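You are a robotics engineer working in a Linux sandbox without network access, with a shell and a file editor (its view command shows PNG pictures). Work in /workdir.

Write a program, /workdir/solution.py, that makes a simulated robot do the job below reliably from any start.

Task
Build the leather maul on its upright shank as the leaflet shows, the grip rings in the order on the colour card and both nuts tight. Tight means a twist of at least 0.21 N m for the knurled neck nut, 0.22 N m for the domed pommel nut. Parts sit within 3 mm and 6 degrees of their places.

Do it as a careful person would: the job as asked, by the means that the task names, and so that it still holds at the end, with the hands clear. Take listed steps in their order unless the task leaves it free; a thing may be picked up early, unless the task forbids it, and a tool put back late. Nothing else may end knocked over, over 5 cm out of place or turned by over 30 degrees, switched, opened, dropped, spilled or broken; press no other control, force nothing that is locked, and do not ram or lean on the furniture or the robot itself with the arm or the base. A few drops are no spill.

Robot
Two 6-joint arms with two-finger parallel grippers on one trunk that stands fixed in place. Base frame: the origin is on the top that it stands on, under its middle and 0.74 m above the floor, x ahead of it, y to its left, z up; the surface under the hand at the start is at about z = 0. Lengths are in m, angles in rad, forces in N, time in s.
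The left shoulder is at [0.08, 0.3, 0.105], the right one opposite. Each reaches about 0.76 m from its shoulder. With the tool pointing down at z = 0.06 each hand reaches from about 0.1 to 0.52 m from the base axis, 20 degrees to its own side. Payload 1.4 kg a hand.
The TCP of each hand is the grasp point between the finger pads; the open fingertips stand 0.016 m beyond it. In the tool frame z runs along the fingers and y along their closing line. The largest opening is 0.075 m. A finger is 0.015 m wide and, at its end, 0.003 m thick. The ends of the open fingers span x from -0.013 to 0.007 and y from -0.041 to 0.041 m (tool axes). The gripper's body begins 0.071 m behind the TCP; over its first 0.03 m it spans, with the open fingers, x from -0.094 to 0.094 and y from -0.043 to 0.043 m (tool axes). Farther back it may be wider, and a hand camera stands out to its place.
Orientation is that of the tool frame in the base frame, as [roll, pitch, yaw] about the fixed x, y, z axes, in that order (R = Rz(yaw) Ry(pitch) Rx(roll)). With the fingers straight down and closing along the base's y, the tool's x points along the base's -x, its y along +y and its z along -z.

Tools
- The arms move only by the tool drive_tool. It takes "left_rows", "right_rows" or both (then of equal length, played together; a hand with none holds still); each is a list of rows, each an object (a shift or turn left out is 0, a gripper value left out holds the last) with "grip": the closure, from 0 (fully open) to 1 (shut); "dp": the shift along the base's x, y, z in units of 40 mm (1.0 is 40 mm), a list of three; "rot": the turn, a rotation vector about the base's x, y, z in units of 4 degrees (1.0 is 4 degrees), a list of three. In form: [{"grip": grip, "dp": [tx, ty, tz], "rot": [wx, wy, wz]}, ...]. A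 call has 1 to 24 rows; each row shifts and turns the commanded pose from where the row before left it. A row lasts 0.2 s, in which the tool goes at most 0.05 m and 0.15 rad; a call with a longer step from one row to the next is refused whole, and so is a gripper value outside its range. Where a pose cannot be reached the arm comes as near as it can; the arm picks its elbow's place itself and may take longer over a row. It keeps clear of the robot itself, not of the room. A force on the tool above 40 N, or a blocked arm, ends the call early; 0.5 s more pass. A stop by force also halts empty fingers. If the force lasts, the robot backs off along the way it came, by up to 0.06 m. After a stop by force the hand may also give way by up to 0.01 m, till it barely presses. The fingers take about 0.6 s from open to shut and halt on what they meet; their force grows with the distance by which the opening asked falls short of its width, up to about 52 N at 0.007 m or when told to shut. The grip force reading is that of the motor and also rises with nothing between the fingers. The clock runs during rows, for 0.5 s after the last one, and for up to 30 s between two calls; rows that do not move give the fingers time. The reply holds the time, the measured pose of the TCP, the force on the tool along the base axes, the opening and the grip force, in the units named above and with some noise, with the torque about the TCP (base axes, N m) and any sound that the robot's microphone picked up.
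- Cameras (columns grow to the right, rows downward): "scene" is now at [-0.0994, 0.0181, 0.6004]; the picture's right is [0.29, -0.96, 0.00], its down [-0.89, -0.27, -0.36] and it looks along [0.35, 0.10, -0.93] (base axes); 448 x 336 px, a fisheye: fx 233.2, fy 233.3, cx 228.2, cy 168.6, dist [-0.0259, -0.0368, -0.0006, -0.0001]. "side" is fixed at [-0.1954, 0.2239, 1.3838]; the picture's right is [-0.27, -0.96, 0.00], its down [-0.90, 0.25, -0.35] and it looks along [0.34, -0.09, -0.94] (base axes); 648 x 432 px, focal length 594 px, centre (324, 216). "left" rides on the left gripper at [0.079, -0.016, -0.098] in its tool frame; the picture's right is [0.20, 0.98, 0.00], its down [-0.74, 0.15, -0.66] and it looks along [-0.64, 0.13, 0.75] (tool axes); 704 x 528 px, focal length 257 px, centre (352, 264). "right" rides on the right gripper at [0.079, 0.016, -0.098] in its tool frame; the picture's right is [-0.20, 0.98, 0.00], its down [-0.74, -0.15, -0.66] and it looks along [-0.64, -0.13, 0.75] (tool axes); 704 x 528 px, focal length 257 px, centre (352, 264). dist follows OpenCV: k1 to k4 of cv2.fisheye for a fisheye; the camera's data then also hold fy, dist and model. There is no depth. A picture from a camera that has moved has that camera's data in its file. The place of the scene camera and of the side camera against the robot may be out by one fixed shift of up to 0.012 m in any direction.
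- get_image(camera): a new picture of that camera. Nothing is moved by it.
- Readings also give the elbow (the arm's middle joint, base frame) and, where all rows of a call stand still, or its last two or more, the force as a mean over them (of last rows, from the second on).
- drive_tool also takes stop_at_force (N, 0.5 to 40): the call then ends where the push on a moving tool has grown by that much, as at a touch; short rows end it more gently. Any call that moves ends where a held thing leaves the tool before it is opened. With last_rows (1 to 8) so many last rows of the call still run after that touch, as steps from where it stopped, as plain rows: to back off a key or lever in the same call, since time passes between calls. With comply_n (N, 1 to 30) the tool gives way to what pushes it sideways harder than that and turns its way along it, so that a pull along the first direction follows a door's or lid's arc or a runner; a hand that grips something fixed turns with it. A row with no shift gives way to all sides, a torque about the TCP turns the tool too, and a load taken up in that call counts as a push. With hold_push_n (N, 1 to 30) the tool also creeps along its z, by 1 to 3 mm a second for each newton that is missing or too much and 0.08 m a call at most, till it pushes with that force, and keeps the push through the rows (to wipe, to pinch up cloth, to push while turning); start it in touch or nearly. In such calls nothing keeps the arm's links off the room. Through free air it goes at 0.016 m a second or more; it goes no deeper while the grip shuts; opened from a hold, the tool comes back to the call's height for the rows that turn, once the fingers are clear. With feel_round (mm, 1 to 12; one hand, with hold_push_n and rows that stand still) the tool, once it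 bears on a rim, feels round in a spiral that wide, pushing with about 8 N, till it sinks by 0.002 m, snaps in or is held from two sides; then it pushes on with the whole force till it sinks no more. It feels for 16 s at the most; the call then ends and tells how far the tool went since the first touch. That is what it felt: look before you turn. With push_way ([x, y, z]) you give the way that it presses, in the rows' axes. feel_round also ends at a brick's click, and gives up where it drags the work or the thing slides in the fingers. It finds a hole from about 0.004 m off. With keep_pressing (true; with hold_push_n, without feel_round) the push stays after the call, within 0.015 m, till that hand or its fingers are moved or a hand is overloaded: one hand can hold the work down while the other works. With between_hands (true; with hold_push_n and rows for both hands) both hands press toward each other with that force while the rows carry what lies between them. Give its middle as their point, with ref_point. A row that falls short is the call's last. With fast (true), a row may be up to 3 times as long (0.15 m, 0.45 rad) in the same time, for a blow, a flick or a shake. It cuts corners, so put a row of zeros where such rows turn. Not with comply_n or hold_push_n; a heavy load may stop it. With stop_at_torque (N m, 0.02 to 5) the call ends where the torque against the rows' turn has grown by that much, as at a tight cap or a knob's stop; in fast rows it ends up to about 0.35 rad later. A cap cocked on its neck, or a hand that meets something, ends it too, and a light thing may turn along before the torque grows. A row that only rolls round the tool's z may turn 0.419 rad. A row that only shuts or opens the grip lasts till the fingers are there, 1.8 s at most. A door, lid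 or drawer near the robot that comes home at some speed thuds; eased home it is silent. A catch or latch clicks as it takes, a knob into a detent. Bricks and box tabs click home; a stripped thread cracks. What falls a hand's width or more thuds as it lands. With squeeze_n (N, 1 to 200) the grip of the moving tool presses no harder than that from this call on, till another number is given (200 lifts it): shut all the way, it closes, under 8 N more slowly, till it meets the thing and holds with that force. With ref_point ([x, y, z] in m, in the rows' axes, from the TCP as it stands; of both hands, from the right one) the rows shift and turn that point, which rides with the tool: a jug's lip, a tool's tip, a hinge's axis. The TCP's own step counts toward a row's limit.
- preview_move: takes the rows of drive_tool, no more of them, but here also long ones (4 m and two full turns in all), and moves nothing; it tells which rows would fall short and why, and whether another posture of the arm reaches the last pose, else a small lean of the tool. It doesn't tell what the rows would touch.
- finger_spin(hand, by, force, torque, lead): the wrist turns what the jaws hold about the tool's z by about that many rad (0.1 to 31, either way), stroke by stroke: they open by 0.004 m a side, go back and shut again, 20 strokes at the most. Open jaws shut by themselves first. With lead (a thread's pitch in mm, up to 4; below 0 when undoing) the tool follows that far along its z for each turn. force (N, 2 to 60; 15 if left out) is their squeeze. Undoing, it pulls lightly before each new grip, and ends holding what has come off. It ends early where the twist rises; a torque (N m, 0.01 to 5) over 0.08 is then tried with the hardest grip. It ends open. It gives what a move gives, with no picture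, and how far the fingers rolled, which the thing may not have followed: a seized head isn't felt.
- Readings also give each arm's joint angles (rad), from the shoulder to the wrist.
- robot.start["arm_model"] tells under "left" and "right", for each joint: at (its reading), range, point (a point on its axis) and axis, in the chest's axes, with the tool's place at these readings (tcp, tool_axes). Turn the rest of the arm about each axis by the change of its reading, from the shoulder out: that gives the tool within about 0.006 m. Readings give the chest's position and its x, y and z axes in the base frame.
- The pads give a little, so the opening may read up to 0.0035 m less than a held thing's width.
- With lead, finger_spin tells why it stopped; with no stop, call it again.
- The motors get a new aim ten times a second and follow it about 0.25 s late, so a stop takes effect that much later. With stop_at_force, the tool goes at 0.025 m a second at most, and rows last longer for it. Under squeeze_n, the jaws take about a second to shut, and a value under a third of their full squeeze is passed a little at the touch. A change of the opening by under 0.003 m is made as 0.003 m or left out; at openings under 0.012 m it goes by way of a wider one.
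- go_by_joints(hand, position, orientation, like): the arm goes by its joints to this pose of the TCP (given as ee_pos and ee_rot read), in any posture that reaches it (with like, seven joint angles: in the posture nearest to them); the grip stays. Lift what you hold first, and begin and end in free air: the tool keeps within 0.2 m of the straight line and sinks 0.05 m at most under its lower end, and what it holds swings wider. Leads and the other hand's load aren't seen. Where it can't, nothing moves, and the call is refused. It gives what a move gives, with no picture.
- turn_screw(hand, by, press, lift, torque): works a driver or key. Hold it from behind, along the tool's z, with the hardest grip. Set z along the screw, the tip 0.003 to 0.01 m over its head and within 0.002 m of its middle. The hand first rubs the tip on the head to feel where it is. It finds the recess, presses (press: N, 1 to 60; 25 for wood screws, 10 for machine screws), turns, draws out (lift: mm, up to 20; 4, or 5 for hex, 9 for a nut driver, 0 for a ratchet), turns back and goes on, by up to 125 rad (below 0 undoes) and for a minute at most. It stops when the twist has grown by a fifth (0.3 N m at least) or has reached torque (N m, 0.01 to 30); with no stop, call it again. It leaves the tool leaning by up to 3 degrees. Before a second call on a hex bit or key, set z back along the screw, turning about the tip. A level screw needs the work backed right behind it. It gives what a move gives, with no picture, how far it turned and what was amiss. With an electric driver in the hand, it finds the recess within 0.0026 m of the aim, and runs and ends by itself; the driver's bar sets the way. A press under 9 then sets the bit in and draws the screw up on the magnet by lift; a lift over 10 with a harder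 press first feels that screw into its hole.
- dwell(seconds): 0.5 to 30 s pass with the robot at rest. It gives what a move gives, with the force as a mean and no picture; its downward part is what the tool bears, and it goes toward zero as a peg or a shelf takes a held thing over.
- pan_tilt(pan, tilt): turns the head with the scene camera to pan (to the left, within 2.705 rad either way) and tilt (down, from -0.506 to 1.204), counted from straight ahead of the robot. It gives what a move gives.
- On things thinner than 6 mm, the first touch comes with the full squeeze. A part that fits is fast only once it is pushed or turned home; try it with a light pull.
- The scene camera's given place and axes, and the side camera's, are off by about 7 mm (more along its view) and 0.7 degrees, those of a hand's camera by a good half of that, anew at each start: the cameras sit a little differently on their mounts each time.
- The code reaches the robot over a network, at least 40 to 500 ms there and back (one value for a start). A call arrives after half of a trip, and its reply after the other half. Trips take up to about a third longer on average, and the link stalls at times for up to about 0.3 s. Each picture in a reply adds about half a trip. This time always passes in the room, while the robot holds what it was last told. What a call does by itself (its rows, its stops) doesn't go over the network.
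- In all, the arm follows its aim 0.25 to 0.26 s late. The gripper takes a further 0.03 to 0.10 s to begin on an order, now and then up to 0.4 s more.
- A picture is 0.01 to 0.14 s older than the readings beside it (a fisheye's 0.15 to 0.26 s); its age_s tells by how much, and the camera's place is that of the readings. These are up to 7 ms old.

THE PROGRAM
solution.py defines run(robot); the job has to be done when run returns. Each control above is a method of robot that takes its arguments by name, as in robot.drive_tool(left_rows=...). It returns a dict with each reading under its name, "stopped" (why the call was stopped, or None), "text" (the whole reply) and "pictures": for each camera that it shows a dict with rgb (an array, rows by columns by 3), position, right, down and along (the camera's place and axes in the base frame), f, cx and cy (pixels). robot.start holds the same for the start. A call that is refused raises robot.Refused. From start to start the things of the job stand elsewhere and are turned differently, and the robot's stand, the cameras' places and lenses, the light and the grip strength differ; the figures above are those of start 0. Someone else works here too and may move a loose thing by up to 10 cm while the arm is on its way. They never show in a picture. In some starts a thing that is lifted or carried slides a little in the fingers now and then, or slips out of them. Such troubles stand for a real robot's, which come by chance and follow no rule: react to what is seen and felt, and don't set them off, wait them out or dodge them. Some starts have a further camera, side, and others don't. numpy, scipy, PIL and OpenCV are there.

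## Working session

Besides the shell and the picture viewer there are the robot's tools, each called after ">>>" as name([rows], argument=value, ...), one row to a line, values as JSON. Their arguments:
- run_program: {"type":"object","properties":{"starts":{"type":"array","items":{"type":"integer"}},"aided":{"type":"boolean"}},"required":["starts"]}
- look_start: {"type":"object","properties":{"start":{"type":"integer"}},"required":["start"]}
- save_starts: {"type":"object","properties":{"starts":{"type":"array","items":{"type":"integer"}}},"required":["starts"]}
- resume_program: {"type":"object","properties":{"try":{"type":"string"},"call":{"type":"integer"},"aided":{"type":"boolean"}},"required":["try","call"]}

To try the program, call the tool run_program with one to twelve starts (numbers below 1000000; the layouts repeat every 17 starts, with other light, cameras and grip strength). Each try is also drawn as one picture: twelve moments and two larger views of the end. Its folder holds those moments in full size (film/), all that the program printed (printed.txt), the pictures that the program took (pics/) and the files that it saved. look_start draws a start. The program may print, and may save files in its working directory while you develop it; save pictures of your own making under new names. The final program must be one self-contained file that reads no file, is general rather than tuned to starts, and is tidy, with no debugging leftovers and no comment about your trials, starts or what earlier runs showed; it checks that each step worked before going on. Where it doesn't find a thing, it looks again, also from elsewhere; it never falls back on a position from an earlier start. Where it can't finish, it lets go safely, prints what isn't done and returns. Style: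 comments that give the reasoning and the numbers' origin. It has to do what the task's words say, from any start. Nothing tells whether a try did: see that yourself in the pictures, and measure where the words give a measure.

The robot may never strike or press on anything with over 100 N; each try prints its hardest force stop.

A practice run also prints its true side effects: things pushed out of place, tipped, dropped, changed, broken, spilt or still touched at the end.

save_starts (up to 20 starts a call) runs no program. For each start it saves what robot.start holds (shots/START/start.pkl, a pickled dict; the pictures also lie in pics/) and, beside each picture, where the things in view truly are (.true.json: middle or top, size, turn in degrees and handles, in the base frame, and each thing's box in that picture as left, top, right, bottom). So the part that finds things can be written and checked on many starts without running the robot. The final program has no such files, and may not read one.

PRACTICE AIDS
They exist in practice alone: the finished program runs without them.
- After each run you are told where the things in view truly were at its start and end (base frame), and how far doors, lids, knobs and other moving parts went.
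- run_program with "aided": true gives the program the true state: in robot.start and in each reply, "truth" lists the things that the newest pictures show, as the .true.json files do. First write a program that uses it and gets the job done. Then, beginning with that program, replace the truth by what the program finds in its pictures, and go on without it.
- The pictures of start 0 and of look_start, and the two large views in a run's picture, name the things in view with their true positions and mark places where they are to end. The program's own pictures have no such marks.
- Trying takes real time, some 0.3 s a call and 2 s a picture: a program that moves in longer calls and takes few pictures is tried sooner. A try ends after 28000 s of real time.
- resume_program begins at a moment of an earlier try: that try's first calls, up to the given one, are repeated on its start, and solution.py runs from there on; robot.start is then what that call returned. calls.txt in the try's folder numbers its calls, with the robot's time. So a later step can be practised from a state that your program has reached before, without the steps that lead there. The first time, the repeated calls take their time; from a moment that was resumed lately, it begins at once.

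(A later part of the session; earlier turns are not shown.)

```bash
cd /workdir; sed -n 420,900p solution.py
```

```text
        if touching:
            working = list(range(2 * len(FINGER_BALLS))) + [hand - 1] * bool(arm.load)
            free[..., working] = self.distance(centres[..., working, :], touching)
        other = self.other(arm)
        apart = base_distance(centres, other.true_foot()) if alone else self.arm_distance(centres, other)
        free = np.min([free, apart - ARMS_APART, self.wall_distance(centres)], 0)
        free[..., :hand] = np.minimum(free[..., :hand], self.guard_distance(arm, q, gap))
        return np.minimum((free - radii).min(-1), arm.outreach(q))

    def in_sight(self, arm, q, points, stop_short=0.035):
        """Whether the camera of the arm at posture q has a free line to each point."""
        samples = sight_lines(arm.camera(q)[0], points, stop_short)
        free = np.minimum(self.distance(samples), self.arm_distance(samples, self.other(arm)))
        return np.minimum(free, base_distance(samples, arm.true_foot())).min(0) > 0


def sight_lines(eye, points, stop_short):
    rays = points - eye
    return eye + np.linspace(0.02, norm(rays) - stop_short, 40)[..., None] * unit(rays)


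def cylinder_distance(points, posts):
    flat = points.reshape(-1, 3)
    beside = np.maximum(cdist(flat[:, :2], posts[:, :2]) - posts[:, 2], 0)
    above = np.maximum(flat[:, 2:] - posts[:, 3], 0)
    return np.sqrt((beside * beside + above * above).min(1)).reshape(points.shape[:-1])


def base_distance(points, foot):
    return cylinder_distance(points, np.array([[*foot[:2], 0.055, 0.155]]))


# ---------------------------------------------------------------------------- pictures

def contrast(a, b):
    """Difference of two tones. Brightness counts half, since shadows and glare change it too."""
    d = a - b
    return norm(d - 0.5 * d.mean(-1, keepdims=True))


def chroma(tone):
    return tone - tone.mean(-1, keepdims=True)


def sample(image, uv):
    """The image's values at an array of places. OpenCV wants them as a block of short rows."""
    count = uv.size // 2
    block = np.zeros((count // 1024 + 1, 1024, 2), np.float32)
    block.reshape(-1, 2)[:count] = uv.reshape(-1, 2)
    values = cv2.remap(image, block, None, cv2.INTER_LINEAR, borderMode=cv2.BORDER_REPLICATE)
    return values.reshape(-1, *image.shape[2:])[:count].reshape(uv.shape[:-1] + image.shape[2:])


class View:
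    """A picture and the place it was taken from.

    Tones are logarithms of the pixel values, so their differences do not depend on the
    light's strength or the camera's colour cast. `table` tells how much each pixel has the
    table's colour. The cameras differ in that colour as much as green does from grey, so the
    first guess comes from `swatches`, which this camera's first pictures of the table fill.
    """

    def __init__(self, picture, arm, swatches):
        self.tone = np.log(cv2.GaussianBlur(picture["rgb"].astype(np.float32), (0, 0), 0.7) + 8)
        self.size = np.array(self.tone.shape[1::-1])
        self.f = np.array([picture["f"], picture.get("fy", picture["f"])])
        self.centre = np.array([picture["cx"], picture["cy"]]) - 0.5
        self.fisheye = picture.get("dist")
        self.p, self.R = picture_pose(picture)
        self.arm = arm
        if arm:
            R = self.R @ arm.eye_axes.T
            self.q = arm.ik(self.p - R @ arm.eye, R)[0]
            self.p, self.R = arm.camera(self.q)
        self._find_table(swatches)

    def _find_table(self, swatches):
        colours = chroma(self.tone)
        if len(swatches) < 3000:
            ahead = at_height(grid(np.linspace(0.1, 0.45, 35), np.linspace(-0.4, 0.4, 80)), 0)
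            framed = self.arm.frames(self.q, ahead)[0] if self.arm else abs(ahead[:, 1]) < 0.25
            swatches.extend(sample(colours, self.project(ahead[framed])))
        some = colours[::4, ::4].reshape(-1, 3)
        colour = np.median(swatches or some, 0)
        for width in (0.10, 0.07, 0.05):
            near = norm(some - colour) < width
            colour = np.median(some[near], 0) if near.sum() > 50 else colour
        # Glare pales the table to about half of its colour; deep shade strengthens it a little.
        share = np.clip(colours @ colour / (colour @ colour + 1e-6), 0.55, 1.3)
        self.table = np.exp(-0.5 * (norm(colours - share[..., None] * colour) / 0.045) ** 2).astype(np.float32)
        self.table_colour = colour
        # Paper has no more colour than warm light gives it, and is not much darker than the table even in shade.
        level = self.tone.mean(-1)
        level -= np.average(level, weights=self.table ** 4 + 1e-9)
        self.paper = (1 - self.table) * np.exp(-(norm(colours) / 0.32) ** 4) * np.clip(2 + 4 * level, 0, 1)
        self.paper = self.paper.astype(np.float32)

    def project(self, points):
        d = (points - self.p) @ self.R
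        if self.fisheye is None:
            return self.centre + self.f * d[..., :2] / np.maximum(d[..., 2:], 1e-3)
        angle = np.arctan2(norm(d[..., :2]), d[..., 2])[..., None]
        bent = angle * np.polyval([*self.fisheye[::-1], 1], np.minimum(angle, 1.1) ** 2)
        return self.centre + self.f * unit(d[..., :2]) * bent

    def shows(self, uv, border=2):
        inside = ((uv > border) & (uv < self.size - 1 - border)).all(-1)
        # A fisheye's picture is black beyond 0.92 focal lengths from its middle.
        return inside if self.fisheye is None else inside & (norm((uv - self.centre) / self.f) < 0.92)

    def outline(self, points, count=48):
        """Evenly spread places on the outline of a convex body: in space, in the picture, and
        the outward normals in the picture."""
        uv = self.project(points)
        hull = cv2.convexHull(uv.astype(np.float32), returnPoints=False)[:, 0]
        hull = np.r_[hull, hull[0]]
        way = np.r_[0, np.cumsum(norm(np.diff(uv[hull], axis=0)))]
        stations = (np.arange(count) + 0.5) / count * way[-1]
        rim = np.stack([np.interp(stations, way, column) for column in points[hull].T], 1)
        uv = self.project(rim)
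        normals = unit(np.roll(uv, -1, 0) - np.roll(uv, 1, 0))[:, ::-1] * [1, -1]
        return rim, uv, normals * np.sign(((uv - uv.mean(0)) * normals).sum())

    def edges(self, uv, normals, reach):
        """Offset (px) and strength of the best edge within reach along each normal. Edges with
        table on their outer side come first, which passes over a part's inner rim."""
        steps = np.arange(-reach - 1.5, reach + 1.6, 0.25)
        places = uv[:, None] + steps[:, None] * normals[:, None]
        profile = sample(self.tone, places)
        strength, steps = contrast(profile[:, 8:], profile[:, :-8]), steps[4:-4]
        outside = sample(self.table, places[:, 4:-4] + 3 * normals[:, None])
        peaks = strength >= np.maximum(np.roll(strength, 1, 1), np.roll(strength, -1, 1))
        merit = np.sqrt(strength) * peaks * (0.3 + outside) * (1 - 0.3 * (steps / reach) ** 2)
        best = np.argmax(merit[:, 2:-2], 1) + 2
        before, peak, after = (strength[np.arange(len(uv)), best + k] for k in (-2, 0, 2))
        between = 0.25 * (before - after) / np.minimum(before - 2 * peak + after, -1e-6)
        return steps[best] + between.clip(-0.5, 0.5), peak

    def fit(self, shape, centre, reach=0.005):
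        """Move an upright part until its outline lies on edges. Returns its centre and the share
        of the outline that found an edge."""
        centre = np.array(centre)
        for narrowing in (1, 0.5, 0.3):
            pixels = max(self.f[0] / max((centre - self.p) @ self.R[:, 2], 0.05) * reach * narrowing, 1.5)
            rim, uv, normals = self.outline(shape.points + centre)
            offsets, strength = self.edges(uv, normals, pixels)
            slopes = ((self.project(rim + 1e-4 * np.eye(3)[:, None]) - uv) * normals).sum(-1).T / 1e-4
            weight = trust = np.minimum(strength / 0.12, 1) * self.shows(uv)
            for _ in range(5):
                move = np.linalg.solve((slopes.T * weight) @ slopes + 100 * np.eye(3), (slopes.T * weight) @ offsets)
                miss = offsets - slopes @ move
                weight = trust / (1 + (miss / (0.4 * pixels)) ** 2) ** 2
            centre += move
        return centre, np.mean(trust * np.exp(-0.5 * (miss / 0.6) ** 2))

    def bore(self, top):
        """Middle and radius of the dark bore near `top` in a part's top face; the radius is 0
        if no round dark spot is there."""
        spots = at_height(grid(*[np.linspace(-0.014, 0.014, 41)] * 2), 0)
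        r = norm(spots)
        face = sample(self.tone, self.project(top + spots)).mean(-1).reshape(41, 41)
        dip = cv2.GaussianBlur(face, (0, 0), 7) - cv2.GaussianBlur(face, (0, 0), 3.5)
        top = top + spots[np.argmax(np.where(r < 0.007, dip.ravel(), -1))]
        for _ in range(3):
            light = np.exp(sample(self.tone, self.project(top + spots))).mean(-1)
            dark = (1 - light / np.median(light[(r > 0.0095) & (r < 0.013)]))[r < 0.009]
            depth = max(np.percentile(dark, 97), 0.01)
            share = np.clip((dark / depth - 0.3) / 0.4, 1e-6, 1)
            top = top + share @ spots[r < 0.009] / share.sum()
        radius = 0.009 * np.sqrt(share.mean())
        # Of all spots of one area, a disc lies closest round its middle.
        scatter = np.sqrt(2 * share @ r[r < 0.009] ** 2 / share.sum()) / radius
        return top, radius * (depth > 0.35 and scatter < 1.07 and 0.003 < radius < 0.0075)

    def finger_rays(self):
        """Directions (camera axes) in which the first corners of the two fingers are seen; empty if they are not."""
        p, R = self.arm.tool(self.q)
        shifts = grid(*[np.arange(-26.0, 27)] * 2)
        tips, outlines, scores = [], [], []
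        for side in (1, -1):
            corners = p + self.arm.finger(side) @ R.T
            _, uv, normals = self.outline(corners, 80)
            tips.append(self.project(corners[0]))
            uv, normals = (each[norm(uv - tips[-1]) < 24] for each in (uv, normals))
            outlines.append((uv, normals))
            inner, outer = (sample(self.tone, shifts[:, None] + uv + k * normals) for k in (-2, 2))
            # The finger is darker than nearly all that lies behind it, unless its pad gleams.
            scores.append((np.tanh(contrast(inner, outer) / 0.15) * np.where((outer - inner).mean(-1) > 0, 1, 0.5)).mean(1))
        # A pad that mirrors the table hardly shows. But the camera's roll is known to 0.35 degrees,
        # so across the line that joins them both tips are off alike, to about a pixel.
        across = shifts @ (unit(tips[0] - tips[1])[::-1] * [1, -1])
        together = (scores[0][:, None] + scores[1]) / 2 - ((across[:, None] - across) / 10) ** 2
        rays = []
        for tip, (uv, normals), k in zip(tips, outlines, np.unravel_index(together.argmax(), together.shape)):
            shift = shifts[k]
            for reach in (3, 2):
                shift = shift + np.linalg.lstsq(normals, self.edges(uv + shift, normals, reach)[0].clip(-1.5, 1.5))[0]
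            rays.append(unit(np.r_[(tip + shift - self.centre) / self.f, 1]))
        return rays if together.max() > 0.7 else []

    def round_things(self):
        """Centres of places where the outline of a part has a different tone inside and an even
        table all round outside, best first."""
        pixel, corner = 0.002, np.array([-0.15, -0.85])
        table = at_height(corner + np.stack(np.meshgrid(np.arange(520), np.arange(850)), -1) * pixel, 0)
        from_above = sample(np.dstack([self.tone, self.table]), self.project(table))
        from_above = cv2.GaussianBlur(from_above, (0, 0), 1)
        places = table[::2, :440:2]
        rays = places - self.p
        # Flatter than 22 degrees a part is too few pixels deep to be placed well.
        usable = self.shows(self.project(places)) & (norm(rays) < self.p[2] / np.sin(22 * DEG))
        around = np.linspace(0, 2 * np.pi, 12, endpoint=False)
        outward = np.c_[np.cos(around), np.sin(around)][:, None]
        found = []
        for shape in (RING, WIDE_WASHER, HEAD):
            rim = rays[usable][:, :2] + shape.radius * outward
            # The outline is the top rim on the far side and the bottom rim on the near side.
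            z = np.where((rim * outward).sum(-1) > 0, shape.height, 0)
            rim = self.p[:2] + rim * (self.p[2] / np.maximum(self.p[2] - z, 0.005))[..., None] - corner
            inner, outer = (sample(from_above, (rim + side * outward) / pixel) for side in (-0.005, 0.005))
            parted = np.tanh(contrast(inner[..., :3], outer[..., :3]) / 0.2) * np.sqrt(outer[..., 3])
            parted = np.maximum(parted, outer[..., 3] - inner[..., 3])
            uneven = np.tanh(contrast(outer[..., :3], np.roll(outer[..., :3], 1, 0)) / 0.3)
            score = np.zeros(usable.shape)
            score[usable] = (parted - 0.4 * uneven).mean(0)
            score = cv2.GaussianBlur(score, (0, 0), 0.6)
            peaks = (score > 0.35) & (score == maximum_filter(score, 7))
            found += [(s, shape, at_height(place, shape.middle)) for s, place in zip(score[peaks], places[peaks])]
        return sorted(found, key=lambda item: -item[0])

    def colour_of(self, shape, centre):
        """Colour of a part: its chroma against the table's, and its brightness against the
        table around it. Neither depends on the camera or the light."""
        uv = self.outline(shape.points + centre, 32)[1]
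        middle = uv.mean(0)
        inside = sample(self.tone, middle + (uv - middle) * np.linspace(0.45, 0.85, 5)[:, None, None]).reshape(-1, 3)
        around = middle + (uv - middle) * np.array([1.6, 2.0])[:, None, None]
        level = np.average(sample(self.tone, around).mean(-1), weights=sample(self.table, around) + 1e-6)
        # Sheen only ever pales a colour, so the more colourful half of the pixels is the truer.
        strength = norm(chroma(inside))
        tone = np.median(inside[strength >= np.median(strength)], 0)
        return chroma(tone) - self.table_colour + tone.mean() - level

    def across(self, point):
        """The level direction square to the line of sight."""
        return unit(np.cross(point - self.p, UP))

    def rod(self, xy, lowest):
        """How far across the line of sight the rod stands from xy; None if it does not show.
        The steel mirrors its surroundings, so its edges are faint. What tells them from the
        background's is that they are upright, unbroken from the tip down, and 7.4 mm apart."""
        pixel, across = 0.0002, self.across(at_height(xy, TIP))
        heights, offsets = np.arange(TIP - 0.002, lowest, -2 * pixel), np.arange(-0.02, 0.02, pixel)
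        points = at_height(xy, 0) + heights[:, None, None] * UP + offsets[:, None] * across
        step = norm(points[0, 0] - self.p) / self.f[0]
        sideways, upward = (contrast(*(cv2.blur(sample(self.tone, self.project(points + k * step * way)), (1, 11))
                                       for k in (-1, 1))) for way in (across, UP))
        edge = np.exp(np.log(np.maximum(sideways - upward, 0) + 0.01).mean(0))
        half = round(0.0037 / pixel)
        sides = np.sqrt(np.roll(edge, half) * np.roll(edge, -half))
        between = np.convolve(edge, np.ones(2 * half + 9), "same")
        best = np.argmax(sides * between ** 2 * (abs(offsets) < 0.012))
        return offsets[best] if sides[best] > 0.04 else None

    def stack_ends(self, shape, centre, rises):
        """For each rise over `centre`, how well the stack seems to end in such a part there:
        its top and both its sides lie on edges, and the sides do not go on above it."""
        across = self.across(centre)
        rim, _, normals = self.outline(centre + shape.points, 128)
        facing_up = normals @ unit(self.project(centre + 0.001 * UP) - self.project(centre))
        side = (rim - centre) @ across
        shifts = grid(np.arange(-0.006, 0.0061, 0.0005), rises) @ [across, UP]
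        uv = self.project(rim + shifts[:, None])
        steps = [contrast(*(sample(self.tone, uv + k * normals) for k in (-width, width))) for width in (1.2, 3)]
        edges = (np.tanh(np.minimum(*steps) / 0.2) * self.shows(uv)).reshape(-1, len(rises), len(rim))
        top, left, right = (edges[..., part].mean(-1) for part in (
            (facing_up > 0.5) & (abs(side) > 0.006), *((abs(facing_up) < 0.5) & (k * side > 0) for k in (-1, 1))))
        sides = np.sqrt(left * right)
        above = np.minimum(np.searchsorted(rises, rises + min(shape.height, 0.012)), len(rises) - 1)
        return (np.sqrt(top * sides) - 0.5 * sides[:, above]).max(0)

    def seek(self, points, shifts, cover):
        """For each shift in space, how well the outline of a body lies on edges (0 to 1), leaving
        out what lies behind the body `cover`."""
        rim, uv, normals = self.outline(points, 96)
        hull = cv2.convexHull(self.project(cover).astype(np.float32))
        free = self.shows(uv) & [cv2.pointPolygonTest(hull, tuple(place), True) < -2 for place in uv]
        uv = self.project(rim[free] + shifts[:, None])
        inner, outer = (sample(self.tone, uv + k * normals[free]) for k in (-1.2, 1.2))
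        return np.tanh(contrast(inner, outer) / 0.25).sum(1) / max(free.sum(), 20)

    def stands_out(self, points, shifts, slack):
        """For each shift in space, how well the outline of a body, give or take `slack`, parts one
        colour that is not the table's from what is around it (0 to 1)."""
        rim, _, normals = self.outline(points, 24)
        uv = self.project(rim + shifts[:, None])
        step = normals * np.maximum(slack * self.f[0] / norm(rim[0] + shifts - self.p), 1.2)[:, None, None]
        inner, outer = (sample(self.tone, uv + k * step) for k in (-1, 1))
        even = np.exp(-(norm(chroma(inner - inner.mean(1, keepdims=True))) / 0.3) ** 2)
        score = np.tanh(contrast(inner, outer) / 0.25) * (1 - sample(self.table, uv - step)) * even
        # A corner of the plate has such an outline too, but not on all sides.
        sectors = np.sort(score.reshape(len(shifts), 8, -1).mean(2))
        return np.sqrt(sectors[:, :2].mean(1) * score.mean(1))

    def table_edges(self):
        """How far OUTWARD the table's colour goes on, over a width of 0.08 or more."""
        steps, across = np.arange(0.35, 1.0, 0.005), np.arange(-0.6, 0.6, 0.01)
        lines = steps[:, None, None] * OUTWARD + across[:, None, None, None] * np.cross(OUTWARD, UP)
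        table = np.sort(self.value(self.table, lines), 0)[-8:].mean(0)
        return steps[np.cumsum(table - 0.5, 0).argmax(0)]

    def value(self, layer, points):
        uv = self.project(points)
        return sample(layer, uv) * self.shows(uv)


# A template is a list of groups of point pairs, in a box's own axes: a function that gives the
# worth of a pair in a view, the pairs' inner points and their outer points.

def paper_on_table(view, inner, outer):
    return view.value(view.paper, inner) * view.value(view.table, outer)


def paper_edge(view, inner, outer):
    step = contrast(sample(view.tone, view.project(inner)), sample(view.tone, view.project(outer)))
    return view.value(view.paper, inner) * np.maximum(view.value(view.table, outer), 0.7 * np.tanh(step / 0.2))


def print_on_paper(view, inner, outer):
    step = contrast(sample(view.tone, view.project(inner)), sample(view.tone, view.project(outer)))
    return np.tanh(step / 0.4) * view.value(view.paper, outer)


def board_on_table(view, inner, outer):
    unlike = [norm(chroma(sample(view.tone, view.project(points))) - view.table_colour) for points in (inner, outer)]
    return np.clip((unlike[0] - unlike[1]) / 0.3, 0, 1) * view.shows(view.project(outer))


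def sign_template(size, slack):
    sign = Sign((0, 0), 0, size)
    half, length = size[1] / 2, (size[2] - 0.002) / np.cos(LEAN)
    across, up = np.linspace(-0.85, 0.85, 6) * half, np.linspace(0.015, 0.12, 6)
    groups = [(paper_on_table, sign.face(across, 0.003 + slack), sign.face(across, 0) - [slack, 0, 0]),
              (paper_edge, sign.face(across, length - slack), sign.face(across, length + slack))]
    groups += [(paper_edge, sign.face(side * (half - slack), up), sign.face(side * (half + slack), up))
               for side in (-1, 1)]
    if size[1] == CARD_SIZE[1]:
        groups.append((print_on_paper, sign.face(STRIPE_MIDDLE, STRIPES), sign.face(0.07, STRIPES)))
    return groups


def stripes_template(slack):
    """The four borders of the card's block of stripes."""
    card, across = Sign((0, 0), 0, CARD_SIZE), STRIPE_MIDDLE + np.linspace(-0.025, 0.025, 6)
    groups = []
    for side, end in ((-1, STRIPES[0]), (1, STRIPES[-1])):
        groups.append((print_on_paper, *(card.face(across, end + side * (0.005 + k * slack)) for k in (-1, 1))))
        groups.append((print_on_paper, *(card.face(STRIPE_MIDDLE + side * (0.032 + k * slack), STRIPES) for k in (-1, 1))))
    return groups


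def plate_template(size, slack):
    groups = []
    for quarter in range(4):
        out, along = size[quarter % 2] / 2, np.linspace(-0.4, 0.4, 5) * size[1 - quarter % 2]
        inner, outer = (at_height(grid([out + side * slack], along), size[2] / 2) for side in (-1, 1))
        groups.append((board_on_table, inner @ turn(2, quarter * np.pi / 2).T, outer @ turn(2, quarter * np.pi / 2).T))
    return groups


def best_pose(views, template, poses):
    """The x, y, yaw among `poses` that fits the template best, and how well (0 to 1). Every
    group has to fit, but one that is hidden does not rule a pose out."""
    score = np.ones(len(poses))
    for worth, inner, outer in template:
        axes, origin = np.swapaxes(turn(2, poses[:, 2]), 1, 2), at_height(poses, 0)[:, None]
        score *= 0.1 + 0.9 * np.mean([worth(v, origin + inner @ axes, origin + outer @ axes).mean(1) for v in views], 0)
        kept = np.argsort(-score)[:max(len(poses) // 4, 3000)]
        poses, score = poses[kept], score[kept]
    return poses[0], score[0] ** (1 / len(template))


# ---------------------------------------------------------------------------- the map

class Sighting:
    """One part in one hand picture. `ray` (camera axes) points at its bore, or where none
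    shows at its middle; `level` is that point's share of the part's height."""

    def __init__(self, view, shape, centre, fit):
        top, bore = view.bore(centre + UP * shape.middle)
        if not bore and shape is not HEAD:
            as_pommel, pommel_fit = view.fit(POMMEL, view.p + (centre - view.p) * POMMEL.radius / shape.radius)
            if pommel_fit > fit:
                shape, centre, fit = POMMEL, as_pommel, pommel_fit
        self.arm, self.q, self.shape, self.fit = view.arm, view.q, shape, fit
        self.level = 1 if bore else 0.5
        self.ray = unit(((top if bore else centre) - view.p) @ view.R)
        self.angles = np.array([shape.radius, bore]) / norm(centre - view.p)
        self.colour = view.colour_of(shape, centre)
        self.locate(shape)

    def locate(self, shape):
        """Place, range, radius and bore that follow if such a part stands on the table."""
        eye, axes = self.arm.camera(self.q)
        ray = axes @ self.ray
        self.range = (eye[2] - shape.height * self.level) / max(-ray[2], 0.1)
        self.xy = (eye + ray * self.range)[:2]
        self.radius, self.bore = self.angles * norm(at_height(self.xy, shape.middle) - eye)


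class Thing:
    """A loose part on the table. Its place is expected within `doubt` of `anchor`."""

    def __init__(self, xy, shape, doubt):
        self.xy, self.shape = xy, shape
        self.anchor, self.doubt = xy, doubt
        self.sightings = []
        self.known = False                # whether its colour, too, has told its shape

    def typical(self, feature):
        """Median of a feature over the five nearest sightings."""
        return np.median([feature(s) for s in sorted(self.sightings, key=lambda s: s.range)[:5]], 0)

    def unlike(self, shape):
        """Squared misfit of the measured sizes to a shape. The outline is good to 1.5 mm and
        the bore to 0.6 mm; in a dark part the bore does not always show."""
        bores = [s.bore for s in self.sightings if s.bore]
        holed = len(bores) / len(self.sightings)
        cost = min(((self.typical(lambda s: s.radius) - shape.radius) / 0.0015) ** 2, 4 if shape is NECK_NUT else 25)
        cost += 20 * abs(self.typical(lambda s: s.shape is HEAD) - (shape is HEAD))
        if not shape.bore:
            return cost + 12 * holed
        return cost + (min(((np.median(bores) - shape.bore) / 0.0006) ** 2, 9) if bores else 0) + 4 * (1 - holed)


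# Colours as tones less that of white paper.
BRASS = np.array([0.47, 0.22, -0.69])
STEEL = np.zeros(3)


def unlike_colour(colour, shape, wanted):
    """Squared misfit of a part's colour, in units of the scatter from one view to the next."""
    if wanted is None:
        return 0
    if shape is NECK_NUT:
        # Steel has no colour, and is never as dark as black leather.
        return (norm(chroma(colour)) / 0.07) ** 2 + (min(colour.mean() + 0.4, 0) / 0.3) ** 2
    hue, strength = unit(chroma(wanted)), norm(chroma(wanted))
    seen = colour @ hue
    cost = (norm(chroma(colour) - seen * hue) / (0.035 + 0.02 * strength)) ** 2
    if shape is RING:
        # Leather shows 13 % more colour than its print on the card. Its brightness is taken
        # against the table, whose tone is 0.4 below the paper's.
        cost += ((seen - 1.13 * strength) / (0.05 + 0.1 * strength)) ** 2
        return cost + (((colour - wanted).mean() - 0.4) / 0.35) ** 2
    glare = np.clip(colour.mean(), 0, 0.8)
    return cost + ((seen - (1 - 0.8 * glare) * strength) / (0.12 + 0.15 * glare)) ** 2


# A fine net over the table, at a height that lies inside any part, flat or on edge.
NET = at_height(grid(0.004 * np.arange(-25, 165), 0.004 * np.arange(-175, 175)), 0.007).reshape(190, 350, 3)


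class Map(Room):
    """The room as the cameras find it. The parts on the table serve as landmarks, from which
    the true kinematics of both arms are estimated along with the parts' places."""

    def __init__(self, start):
        super().__init__(start)
        self.landmarks = []               # the things, and those that have since left their place
        self.swatches = {camera: [] for camera in (None, *self.arms)}
        self.white = self.colours = None  # the card's paper, and the colour of each part in ORDER
        self.looks = {arm: 0 for arm in self.arms}
        self.fingers = {arm: [] for arm in self.arms}      # corners in tool axes, and rays to them
        self.edges = np.maximum(self.edges, View(start["pictures"]["scene"], None, []).table_edges())

    def view(self, picture, arm=None):
        return View(picture, arm, self.swatches[arm])

    def add(self, thing):
        self.things.append(thing)
```

```bash
cd /workdir; sed -n 900,1290p solution.py
```

```text
        self.things.append(thing)
        self.landmarks.append(thing)

    def outlines(self, view):
        """Shape, centre, fit and score of the round things in a picture that stand on free table."""
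        found = []
        for score, size, start in view.round_things():
            if score < 0.45 or self.box_distance(at_height(start, 0)) < 0.006:
                continue
            if any(norm(start - place) < shape.radius + 0.7 * size.radius for shape, place in found):
                continue
            fits = []
            for shape in [HEAD] if size is HEAD else [RING, WIDE_WASHER]:
                centre, fit = view.fit(shape, start)
                # The fit takes the range from the size; for a true part that agrees with the table's.
                size_error = abs(np.log(norm(centre - view.p) / norm(start - view.p)))
                if fit > 0.35 and size_error < 0.25 and view.shows(view.outline(shape.points + centre)[1], 0).all():
                    fits.append((fit - 2 * size_error, shape, centre, fit))
            if fits:
                _, shape, centre, fit = max(fits, key=lambda item: item[0])
                found.append((shape, start))
                yield shape, centre, fit, score

    def add_overview(self, view):
        """The head's camera is too coarse to tell parts apart, but shows where to look."""
        self.edges = np.maximum(self.edges, view.table_edges())
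        for shape, centre, fit, _ in self.outlines(view):
            place = view.p + (centre - view.p) * (view.p[2] - shape.middle) / (view.p[2] - centre[2])
            if fit > 0.5 and self.distance(place[None])[0] > 0.02:
                self.add(Thing(place[:2], shape, 0.04))

    def add_fingers(self, view):
        """The fingers show where the camera sits on the hand."""
        self.fingers[view.arm] = [(view.arm.finger(side)[0], ray) for side, ray in zip((1, -1), view.finger_rays())]
        self.adjust()

    def bare(self, view):
        """How much each point of the NET shows as table; -1 where the view does not tell."""
        framed, rays = view.arm.frames(view.q, NET.reshape(-1, 3))
        return np.where((framed & (norm(rays) < 0.5)).reshape(NET.shape[:2]), view.value(view.table, NET), -1)

    def stray(self, bares, shape):
        """Where something of this size and not on the map lies, or None: a spot that none of two or more
        views shows as table, with table or known things all round it. Fallen parts score 0.7, blemishes 0.4."""
        bare, space = np.max(bares, 0).clip(0), self.distance(NET)
        covered = (1 - bare) * (np.sum(np.array(bares) >= 0, 0) > 1) * (space > 0.004)
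        circle = abs(norm(NET[:41, :41] - NET[20, 20]) - shape.bulk - 0.008) < 0.004
        explained = np.maximum(bare, 0.8 * (space < 0.004))
        around = cv2.filter2D(explained, -1, circle / circle.sum(), borderType=cv2.BORDER_CONSTANT)
        score = cv2.GaussianBlur(covered, (0, 0), shape.radius / 0.012) * around ** 2 * (space > 0.008)
        return NET.reshape(-1, 3)[score.argmax(), :2] if score.max() > 0.5 else None

    def fallen(self, views, shape, xy, reach):
        """How well a part within reach of xy fits the views (0 to 1), its centre and its axis. It may lie
        flat, on top of another, lean on something or stand on edge. A thing known at xy may be this part."""
        skip = next((t for t in self.things if norm(t.xy - xy) < 0.02), None)
        # A part that does not show whole in two of the views may have this one lying on it.
        covered = [t.xy for t in self.things
                   if sum(np.array_equal(s.q, view.q) for s in t.sightings for view in views) < 2]
        posts = self.posts(skip)
        posts[[any(np.array_equal(post[:2], place) for place in covered) for post in posts], 2] = 0.004
        poses = [(np.eye(3), 0), (np.eye(3), RING.height)]
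        for tilt, span, step in (25, 360, 45), (90, 180 if shape.bore else 360, 15):
            poses += [(R, 0) for R in turn(2, self.plate.yaw + np.arange(0, span, step) * DEG) @ turn(1, tilt * DEG)]

        def fits(middle, step, count, slack):
            spots = at_height(middle[:2] + step * grid(*[np.arange(-count, count + 1)] * 2), 0)
            free = np.minimum(cylinder_distance(spots, posts), self.box_distance(spots, self.plate)) > 0.5 * shape.radius
            at_plate, on_plate = (self.plate.distance(spots) <= limit for limit in (shape.radius, 0))
            shown = np.array([view.arm.frames(view.q, spots)[0] for view in views])
            shown &= [self.distance(sight_lines(view.p, spots + 0.01 * UP, 0.03), skip).min(0) > 0 for view in views]
            # It takes three views to be sure. A part on the plate scores 0.5 or more, its bare corners up to 0.32.
            weights = shown / np.maximum(shown.sum(0), 3) * free * (1 - 0.45 * at_plate)
            shifts = at_height(spots - spots[0], PLATE[2] * on_plate)
            for R, raised in poses:
                points = shape.points @ R.T
                centre = at_height(spots[0], raised - points[:, 2].min())
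                # The steel nut's side mirrors the table, so only its top stands out.
                points = points[shape.points[:, 2] > 0] if shape is NECK_NUT and R[2, 2] > 0.5 else points
                scores = (weights * [view.stands_out(centre + points, shifts, slack) for view in views]).sum(0)
                yield from ((scores[k], centre + shifts[k], R[:, 2]) for k in np.argsort(-scores)[:40])

        likely = []
        for _, centre, _ in sorted(fits(xy, 0.0025, round(reach / 0.0025), 0.0035), key=lambda fit: -fit[0]):
            if len(likely) < 5 and all(norm(centre[:2] - other[:2]) > 0.02 for other in likely):
                likely.append(centre)
        return max((fit for centre in likely for fit in fits(centre, 0.001, 4, 0.0007)), key=lambda fit: fit[0])

    def missing(self, first):
        """The shapes from `first` on in ORDER for which no thing is known."""
        return [shape for shape, thing in zip(ORDER[first:], self.assign(first)) if not thing]

    def read_card(self, view):
        """Take the rings' colours from the card; False if its stripes do not all show cleanly."""
        near = np.r_[self.card.xy, self.card.yaw] + grid(*[np.linspace(-1, 1, 21)] * 2, [-0.04, 0, 0.04]) * [0.02, 0.02, 1]
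        pose = best_pose([view], stripes_template(0.003), near)[0]
        nearer = pose + grid(*[np.linspace(-1, 1, 7)] * 3) * [0.002, 0.002, 0.03]
        pose, score = best_pose([view], stripes_template(0.0015), nearer)
        card = Sign(pose[:2], pose[2], CARD_SIZE)
        across = STRIPE_MIDDLE + np.linspace(-0.024, 0.024, 13)
        stripes = sample(view.tone, view.project(card.face(across, STRIPES[:, None])))
        paper = np.median(sample(view.tone, view.project(card.face(0.05, STRIPES))), 0)
        colours = np.median(stripes, 1)
        uneven = np.percentile(contrast(stripes, colours[:, None]), 80, axis=1).max()
        if score < 0.5 or uneven > 0.15:
            return False
        self.white = chroma(paper) - view.table_colour
        self.colours = [None, BRASS, STEEL, *(colours - paper), BRASS, BRASS]
        return True

    def assign(self, first):
        """The thing for each place in ORDER from `first` on; None where none fits."""
        things = [t for t in self.things if t.sightings]
        costs = np.full((len(ORDER) - first, len(things) + len(ORDER)), 25.0)
        for j, thing in enumerate(things):
            colour = thing.typical(lambda s: s.colour) - self.white
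            costs[:, j] = [thing.unlike(shape) + unlike_colour(colour, shape, wanted)
                           for shape, wanted in zip(ORDER[first:], self.colours[first:])]
        chosen = [things[j] if j < len(things) else None for j in linear_sum_assignment(costs)[1]]
        for shape, thing in zip(ORDER[first:], chosen):
            if thing:
                thing.shape, thing.known = shape, True
        return chosen

    def choices(self, index):
        """The things that may take this place: its own, and those for later rings of its colour."""
        def alike(k):
            return ORDER[k] is ORDER[index] is RING and contrast(self.colours[k], self.colours[index]) < 0.3

        return [thing for k, thing in enumerate(self.assign(index), index) if thing and (k == index or alike(k))]

    def match(self, view, sightings):
        """The thing that each sighting shows, or None. Until an arm is calibrated its camera is
        turned by an unknown few degrees, so the turn that explains the most is taken."""
        things = [None] * len(sightings)
        if not sightings or not self.things:
            return things
        doubt = max(5 * 0.6 ** self.looks[view.arm], 0.4) * DEG
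        turns = grid(*[np.linspace(-2, 2, 15)] * 3)
        rays = np.array([s.ray for s in sightings]) @ np.swapaxes(rot(turns * doubt) @ view.R, 1, 2)
        rises = np.array([[t.shape.height * s.level for t in self.things] for s in sightings])
        toward = at_height(np.array([[t.xy for t in self.things]] * len(sightings)), rises) - view.p
        vague = np.array([0.002 if t.sightings else 0.008 for t in self.things])
        miss = norm(rays[:, :, None] - unit(toward)) / np.hypot(0.35 * doubt, vague / norm(toward))
        best = miss[np.argmax(np.exp(-0.5 * miss.min(2) ** 2).sum(1) - 0.15 * (turns ** 2).sum(1))]
        for i, j in zip(*linear_sum_assignment(np.minimum(best, 2.5))):
            if best[i, j] < 2.5:
                things[i] = self.things[j]
        return things

    def add_look(self, view):
        """Take in a hand's picture; returns the things seen in it."""
        outlines = list(self.outlines(view))
        sightings = [Sighting(view, *outline[:3]) for outline in outlines]
        things = self.match(view, sightings)
        for sighting, thing in zip(sightings, things):
            if thing:
                thing.sightings.append(sighting)
        self.looks[view.arm] += sum(map(bool, things)) >= 3
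        self.adjust()
        view.p, view.R = view.arm.camera(view.q)
        seen = []
        for sighting, thing, (*_, score) in zip(sightings, things, outlines):
            if not thing or sighting not in thing.sightings:
                thing = self.discover(sighting) if score > 0.55 else None
            if thing:
                seen.append(thing)
        return seen

    def discover(self, sighting):
        sighting.locate(sighting.shape)
        thing = Thing(sighting.xy, sighting.shape, 0.1)
        thing.sightings.append(sighting)
        if min(map(thing.unlike, ORDER)) > 6 or not sighting.bore and sighting.fit < 0.55:
            return None
        # Two parts cannot share a place: the one that was here has been moved, or was misplaced.
        self.things = [t for t in self.things if norm(t.xy - thing.xy) > 0.025]
        self.add(thing)
        return thing

    def adjust(self):
        """Least squares over all sightings for the arms' errors and the landmarks' places."""
        count = len(Arm.SPREAD)
        x = np.concatenate([arm.errors for arm in self.arms] + [t.xy for t in self.landmarks])
        prior = np.concatenate([Arm.USUAL] * 2 + [t.anchor for t in self.landmarks])
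        stiffness = np.concatenate([Arm.SPREAD] * 2 + [[t.doubt] * 2 for t in self.landmarks]) ** -2.0
        terms = [self._terms(arm, k * count) for k, arm in enumerate(self.arms)]
        for _ in range(8):
            normal, pull = np.diag(stiffness), stiffness * (prior - x)
            for term in terms:
                miss, slopes, weight = term(x)
                normal += (slopes.T * weight) @ slopes
                pull -= (slopes.T * weight) @ miss
            step = np.linalg.solve(normal, pull)
            x += step
            if abs(step).max() < 1e-5:
                break
        for k, arm in enumerate(self.arms):
            arm.errors = x[k * count:(k + 1) * count]
        for thing, xy in zip(self.landmarks, x[2 * count:].reshape(-1, 2)):
            thing.xy = xy
            for sighting in thing.sightings:
                sighting.locate(thing.shape)
            # A sighting that stays far off shows another part, or this one after a move.
            thing.sightings = [s for s in thing.sightings if norm(s.xy - xy) < 0.003 + 0.015 * s.range]
            if thing.sightings and not thing.known:
                thing.shape = min(ORDER, key=lambda shape: thing.unlike(shape) - (shape is RING))

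    def _terms(self, arm, first):
        """A function that gives this arm's residuals, their slopes and their weights."""
        count = len(Arm.SPREAD)
        pairs = [(i, s) for i, t in enumerate(self.landmarks) for s in t.sightings if s.arm is arm]
        index = np.array([i for i, _ in pairs], int)
        q = np.array([s.q for _, s in pairs]).reshape(-1, 6)
        heights = np.array([self.landmarks[i].shape.height * s.level for i, s in pairs])
        rays = np.array([s.ray for _, s in pairs] + [ray for _, ray in self.fingers[arm]]).reshape(-1, 3)
        corners = np.array([corner for corner, _ in self.fingers[arm]]).reshape(-1, 3)
        # A bore is found to 0.4 px, which is 0.0015 rad; an outline or a finger to twice that.
        noise = np.array([0.0015 / s.level for _, s in pairs] + [0.003] * len(corners))

        def misses(errors, xy):
            eye, axes = arm.camera(q, errors)
            to_parts = np.einsum("nj,njk->nk", at_height(xy, heights) - eye, axes)
            to_fingers = (corners - arm.eye - errors[14:17]) @ rot(errors[17:20]) @ arm.eye_axes
            return (unit(np.vstack([to_parts, to_fingers])) - rays) / noise[:, None]

        def term(x):
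            errors, xy = x[first:first + count], x[2 * count:].reshape(-1, 2)[index]
            miss = misses(errors, xy)
            slopes = np.zeros(miss.shape + x.shape)
            for i, step in enumerate(1e-6 * np.eye(count)):
                slopes[..., first + i] = (misses(errors + step, xy) - miss) / 1e-6
            for i, step in enumerate(1e-6 * np.eye(2)):
                slopes[np.arange(len(q)), :, 2 * count + 2 * index + i] = (misses(errors, xy + step) - miss)[:len(q)] / 1e-6
            # Sightings far outside the rest count less.
            weight = 1 / (1 + (norm(miss) / max(2, 2 * np.median([0, *norm(miss)]))) ** 2)
            weight[len(q):] = 1
            return miss.ravel(), slopes.reshape(-1, len(x)), np.repeat(weight, 3)

        return term


# ---------------------------------------------------------------------------- moving

FELL_SHORT = "out of reach"


class Mover:
    """Drives the arms along free paths."""

    def __init__(self, robot, room):
        self.robot, self.room = robot, room

    def drive(self, arm, rows, **options):
        """Play the rows; returns why they were cut short, or None."""
        for first in range(0, len(rows), 24):
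            try:
                reply = self.robot.drive_tool(**{arm.hand + "_rows": rows[first:first + 24]}, **options)
            except self.robot.Refused as refusal:
                raise Trouble(f"a move of the {arm.hand} arm was refused ({refusal})") from None
            for each in self.room.arms:
                each.read(reply)
            # A row that the robot will not finish ends the call too, but is told only in words.
            stopped = reply["stopped"] or next((line for line in reply["text"].splitlines() if FELL_SHORT in line), None)
            if stopped:
                return stopped
        return None

    def follow(self, arm, postures):
        """Go through the postures, one row each, and come to rest. The rows count from where
        the arm is read, so whatever the command was ahead of it (friction, load) is kept."""
        p, R = arm.fk(np.vstack([arm.q, postures]))
        rows = []
        for shift, angle in zip(np.diff(p, axis=0), rotvec(R[1:] @ np.swapaxes(R[:-1], 1, 2))):
            # A row allows 0.05 m and 0.15 rad.
            parts = int(max(norm(shift) / 0.049, norm(angle) / 0.148)) + 1
            rows += [{"dp": (shift / parts / 0.04).tolist(), "rot": (angle / parts / (4 * DEG)).tolist()}] * parts
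        stopped = self.drive(arm, rows + [{}])
        # Friction and a load leave the tool up to 0.028 short; beyond that it leans on something.
        if not stopped and norm(p[-1] - arm.fk(arm.q)[0]) > 0.035:
            self.drive(arm, [{key: [-x for x in row[key]] for key in row} for row in rows[::-1]] + [{}])
            self.room.jostled = True
            return "something was in the way"
        return stopped

    def pass_through(self, arm, postures):
        stopped = self.follow(arm, postures)
        if stopped:
            raise Trouble(f"the {arm.hand} arm was stopped ({stopped})")

    def grip(self, arm, gap, squeeze=None):
        options = {"squeeze_n": squeeze} if squeeze else {}
        arm.opened = gap or arm.opened
        self.drive(arm, [{"grip": float(np.clip(1 - gap / FULL_GAP, 0, 1))}], **options)

    def slide(self, arm, p, R, step=0.015):
        """Straight to the true pose p, R, by `step` a row."""
        p0, R0 = arm.tool()
        angle = rotvec(R @ R0.T)
        count = int(max(norm(p - p0) / step, norm(angle) / 0.1)) + 1
        part = np.arange(1, count + 1)[:, None] / count
        postures, room = arm.solve(p0 + part * (p - p0), rot(part * angle) @ R0)
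        if room[-1] < -0.02:
            raise Trouble(f"the {arm.hand} arm cannot reach there")
        self.pass_through(arm, postures)

    def settle(self, arm, p, R, within, tries=5):
        """Repeat the last bit of a move until friction has let the tool arrive."""
        for _ in range(tries):
            if norm(arm.tool()[0] - p) < within:
                return
            self.slide(arm, p, R)
            # Friction and the heaviest load account for 0.013; to ask again would be to push.
            if norm(arm.tool()[0] - p) > 0.02:
                raise Trouble(f"something holds the {arm.hand} hand back")

    def sidestep(self, arm):
        """Leave a tight spot on the level, by 0.06 toward the most space; False if none is to be gained."""
        p, R = arm.tool()
        ends = p + np.linspace(0, 0.06, 5)[:, None, None] * COMPASS
        q, room = arm.solve(ends, R)
        free = np.minimum(room / 10, self.room.clearance(arm, q))
        gain = (free[-1] - free[0]) * (free.min(0) > min(free[0, 0] - 0.001, 0.005)) * (room[-1] > 0)
        if gain.max() > 0.002:
            self.slide(arm, ends[-1, gain.argmax()], R)
        return gain.max() > 0.002

    def route(self, arm, goal, margin):
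        """Postures through which straight joint moves lead to the goal with this margin, or None."""
        ends = np.array([arm.q, goal])
        at_ends = self.room.clearance(arm, ends) - 0.002

        def free(a, b):
            q = a + np.linspace(0, 1, 34)[1:-1, None, None] * (b - a)
            # Close to an end that is itself tight, the path only has to gain space gradually.
            needed = (at_ends + 0.04 * norm(q[..., None, :] - ends)).min(-1)
            return (self.room.clearance(arm, q) > np.minimum(needed, margin)).all(0)

        if free(ends[:1], ends[1:])[0]:
            return [goal]
        detour = norm(arm.poses - ends[0]) + norm(arm.poses - goal)
        # The way into a tight spot, as behind the shank, may need a corner close to it.
        near = (ends + np.random.default_rng(0).normal(0, 0.3, (300, 1, 6))).reshape(-1, 6)
        close = cdist(arm.fk(near)[0], arm.fk(ends)[0]).min(1) < 0.15
        choices = arm.poses[np.argsort(detour)[:1500:3]], near[(arm.room(near) > 0.03) & (arm.over_table(near) | close)]
        vias = np.vstack([q[self.room.clearance(arm, q) > margin + 0.01][:200] for q in choices])
        from_start, to_goal = [], []
        for first in range(0, len(vias), 20):
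            some = vias[first:first + 20]
            a, b = free(ends[0], some), free(some, goal)
            if (a & b).any():
                return [some[np.argmax(a & b)], goal]
            from_start += list(some[a])
            to_goal += list(some[b])
        for via in from_start[:15] if to_goal else []:
            joined = free(via, np.array(to_goal[:20]))
            if joined.any():
                return [via, to_goal[np.argmax(joined)], goal]
        return None

    def travel(self, arm, goal):
        """Go to the posture by a free route; False if there is none."""
        # The soft joints leave the tool a centimetre off its path, and at speed up to two.
        route = self.route(arm, goal, 0.035) or self.route(arm, goal, 0.02)
        for q in route or []:
            p, R = arm.fk(np.linspace(arm.q, q, 30))
            length = norm(np.diff(p, axis=0)).max() * 29
            angle = norm(rotvec(R[1:] @ np.swapaxes(R[:-1], 1, 2))).max() * 29
            # Easing in and out peaks at pi/2 of the mean step.
            count = int(np.pi / 2 * max(length / 0.04, angle / 0.14)) + 1
            eased = (1 - np.cos(np.pi * np.arange(1, count + 1) / count)) / 2
            stopped = self.follow(arm, arm.q + eased[:, None] * (q - arm.q))
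            if stopped and FELL_SHORT in stopped:
                return False
            if stopped:
                raise Trouble(f"the {arm.hand} arm was stopped on its way ({stopped})")
        return route is not None

    def go(self, arm, goal, within=0.0):
        """Travel to the posture, with the other arm moved aside if it is in the way."""
        other = self.room.other(arm)
        self.make_way(other, goal[None])
        if norm(arm.q - goal) < within or self.travel(arm, goal):
            return
        self.make_way(other, np.linspace(arm.q, goal, 8))
        if not (self.travel(arm, goal) or any(self.park(each) and self.travel(arm, goal) for each in (other, arm))):
            raise Trouble(f"the {arm.hand} arm finds no free way")

    def rests(self, arm):
        """Postures with the hand drawn back over its own foot; the first points a little outward
        unless a wall is near."""
```

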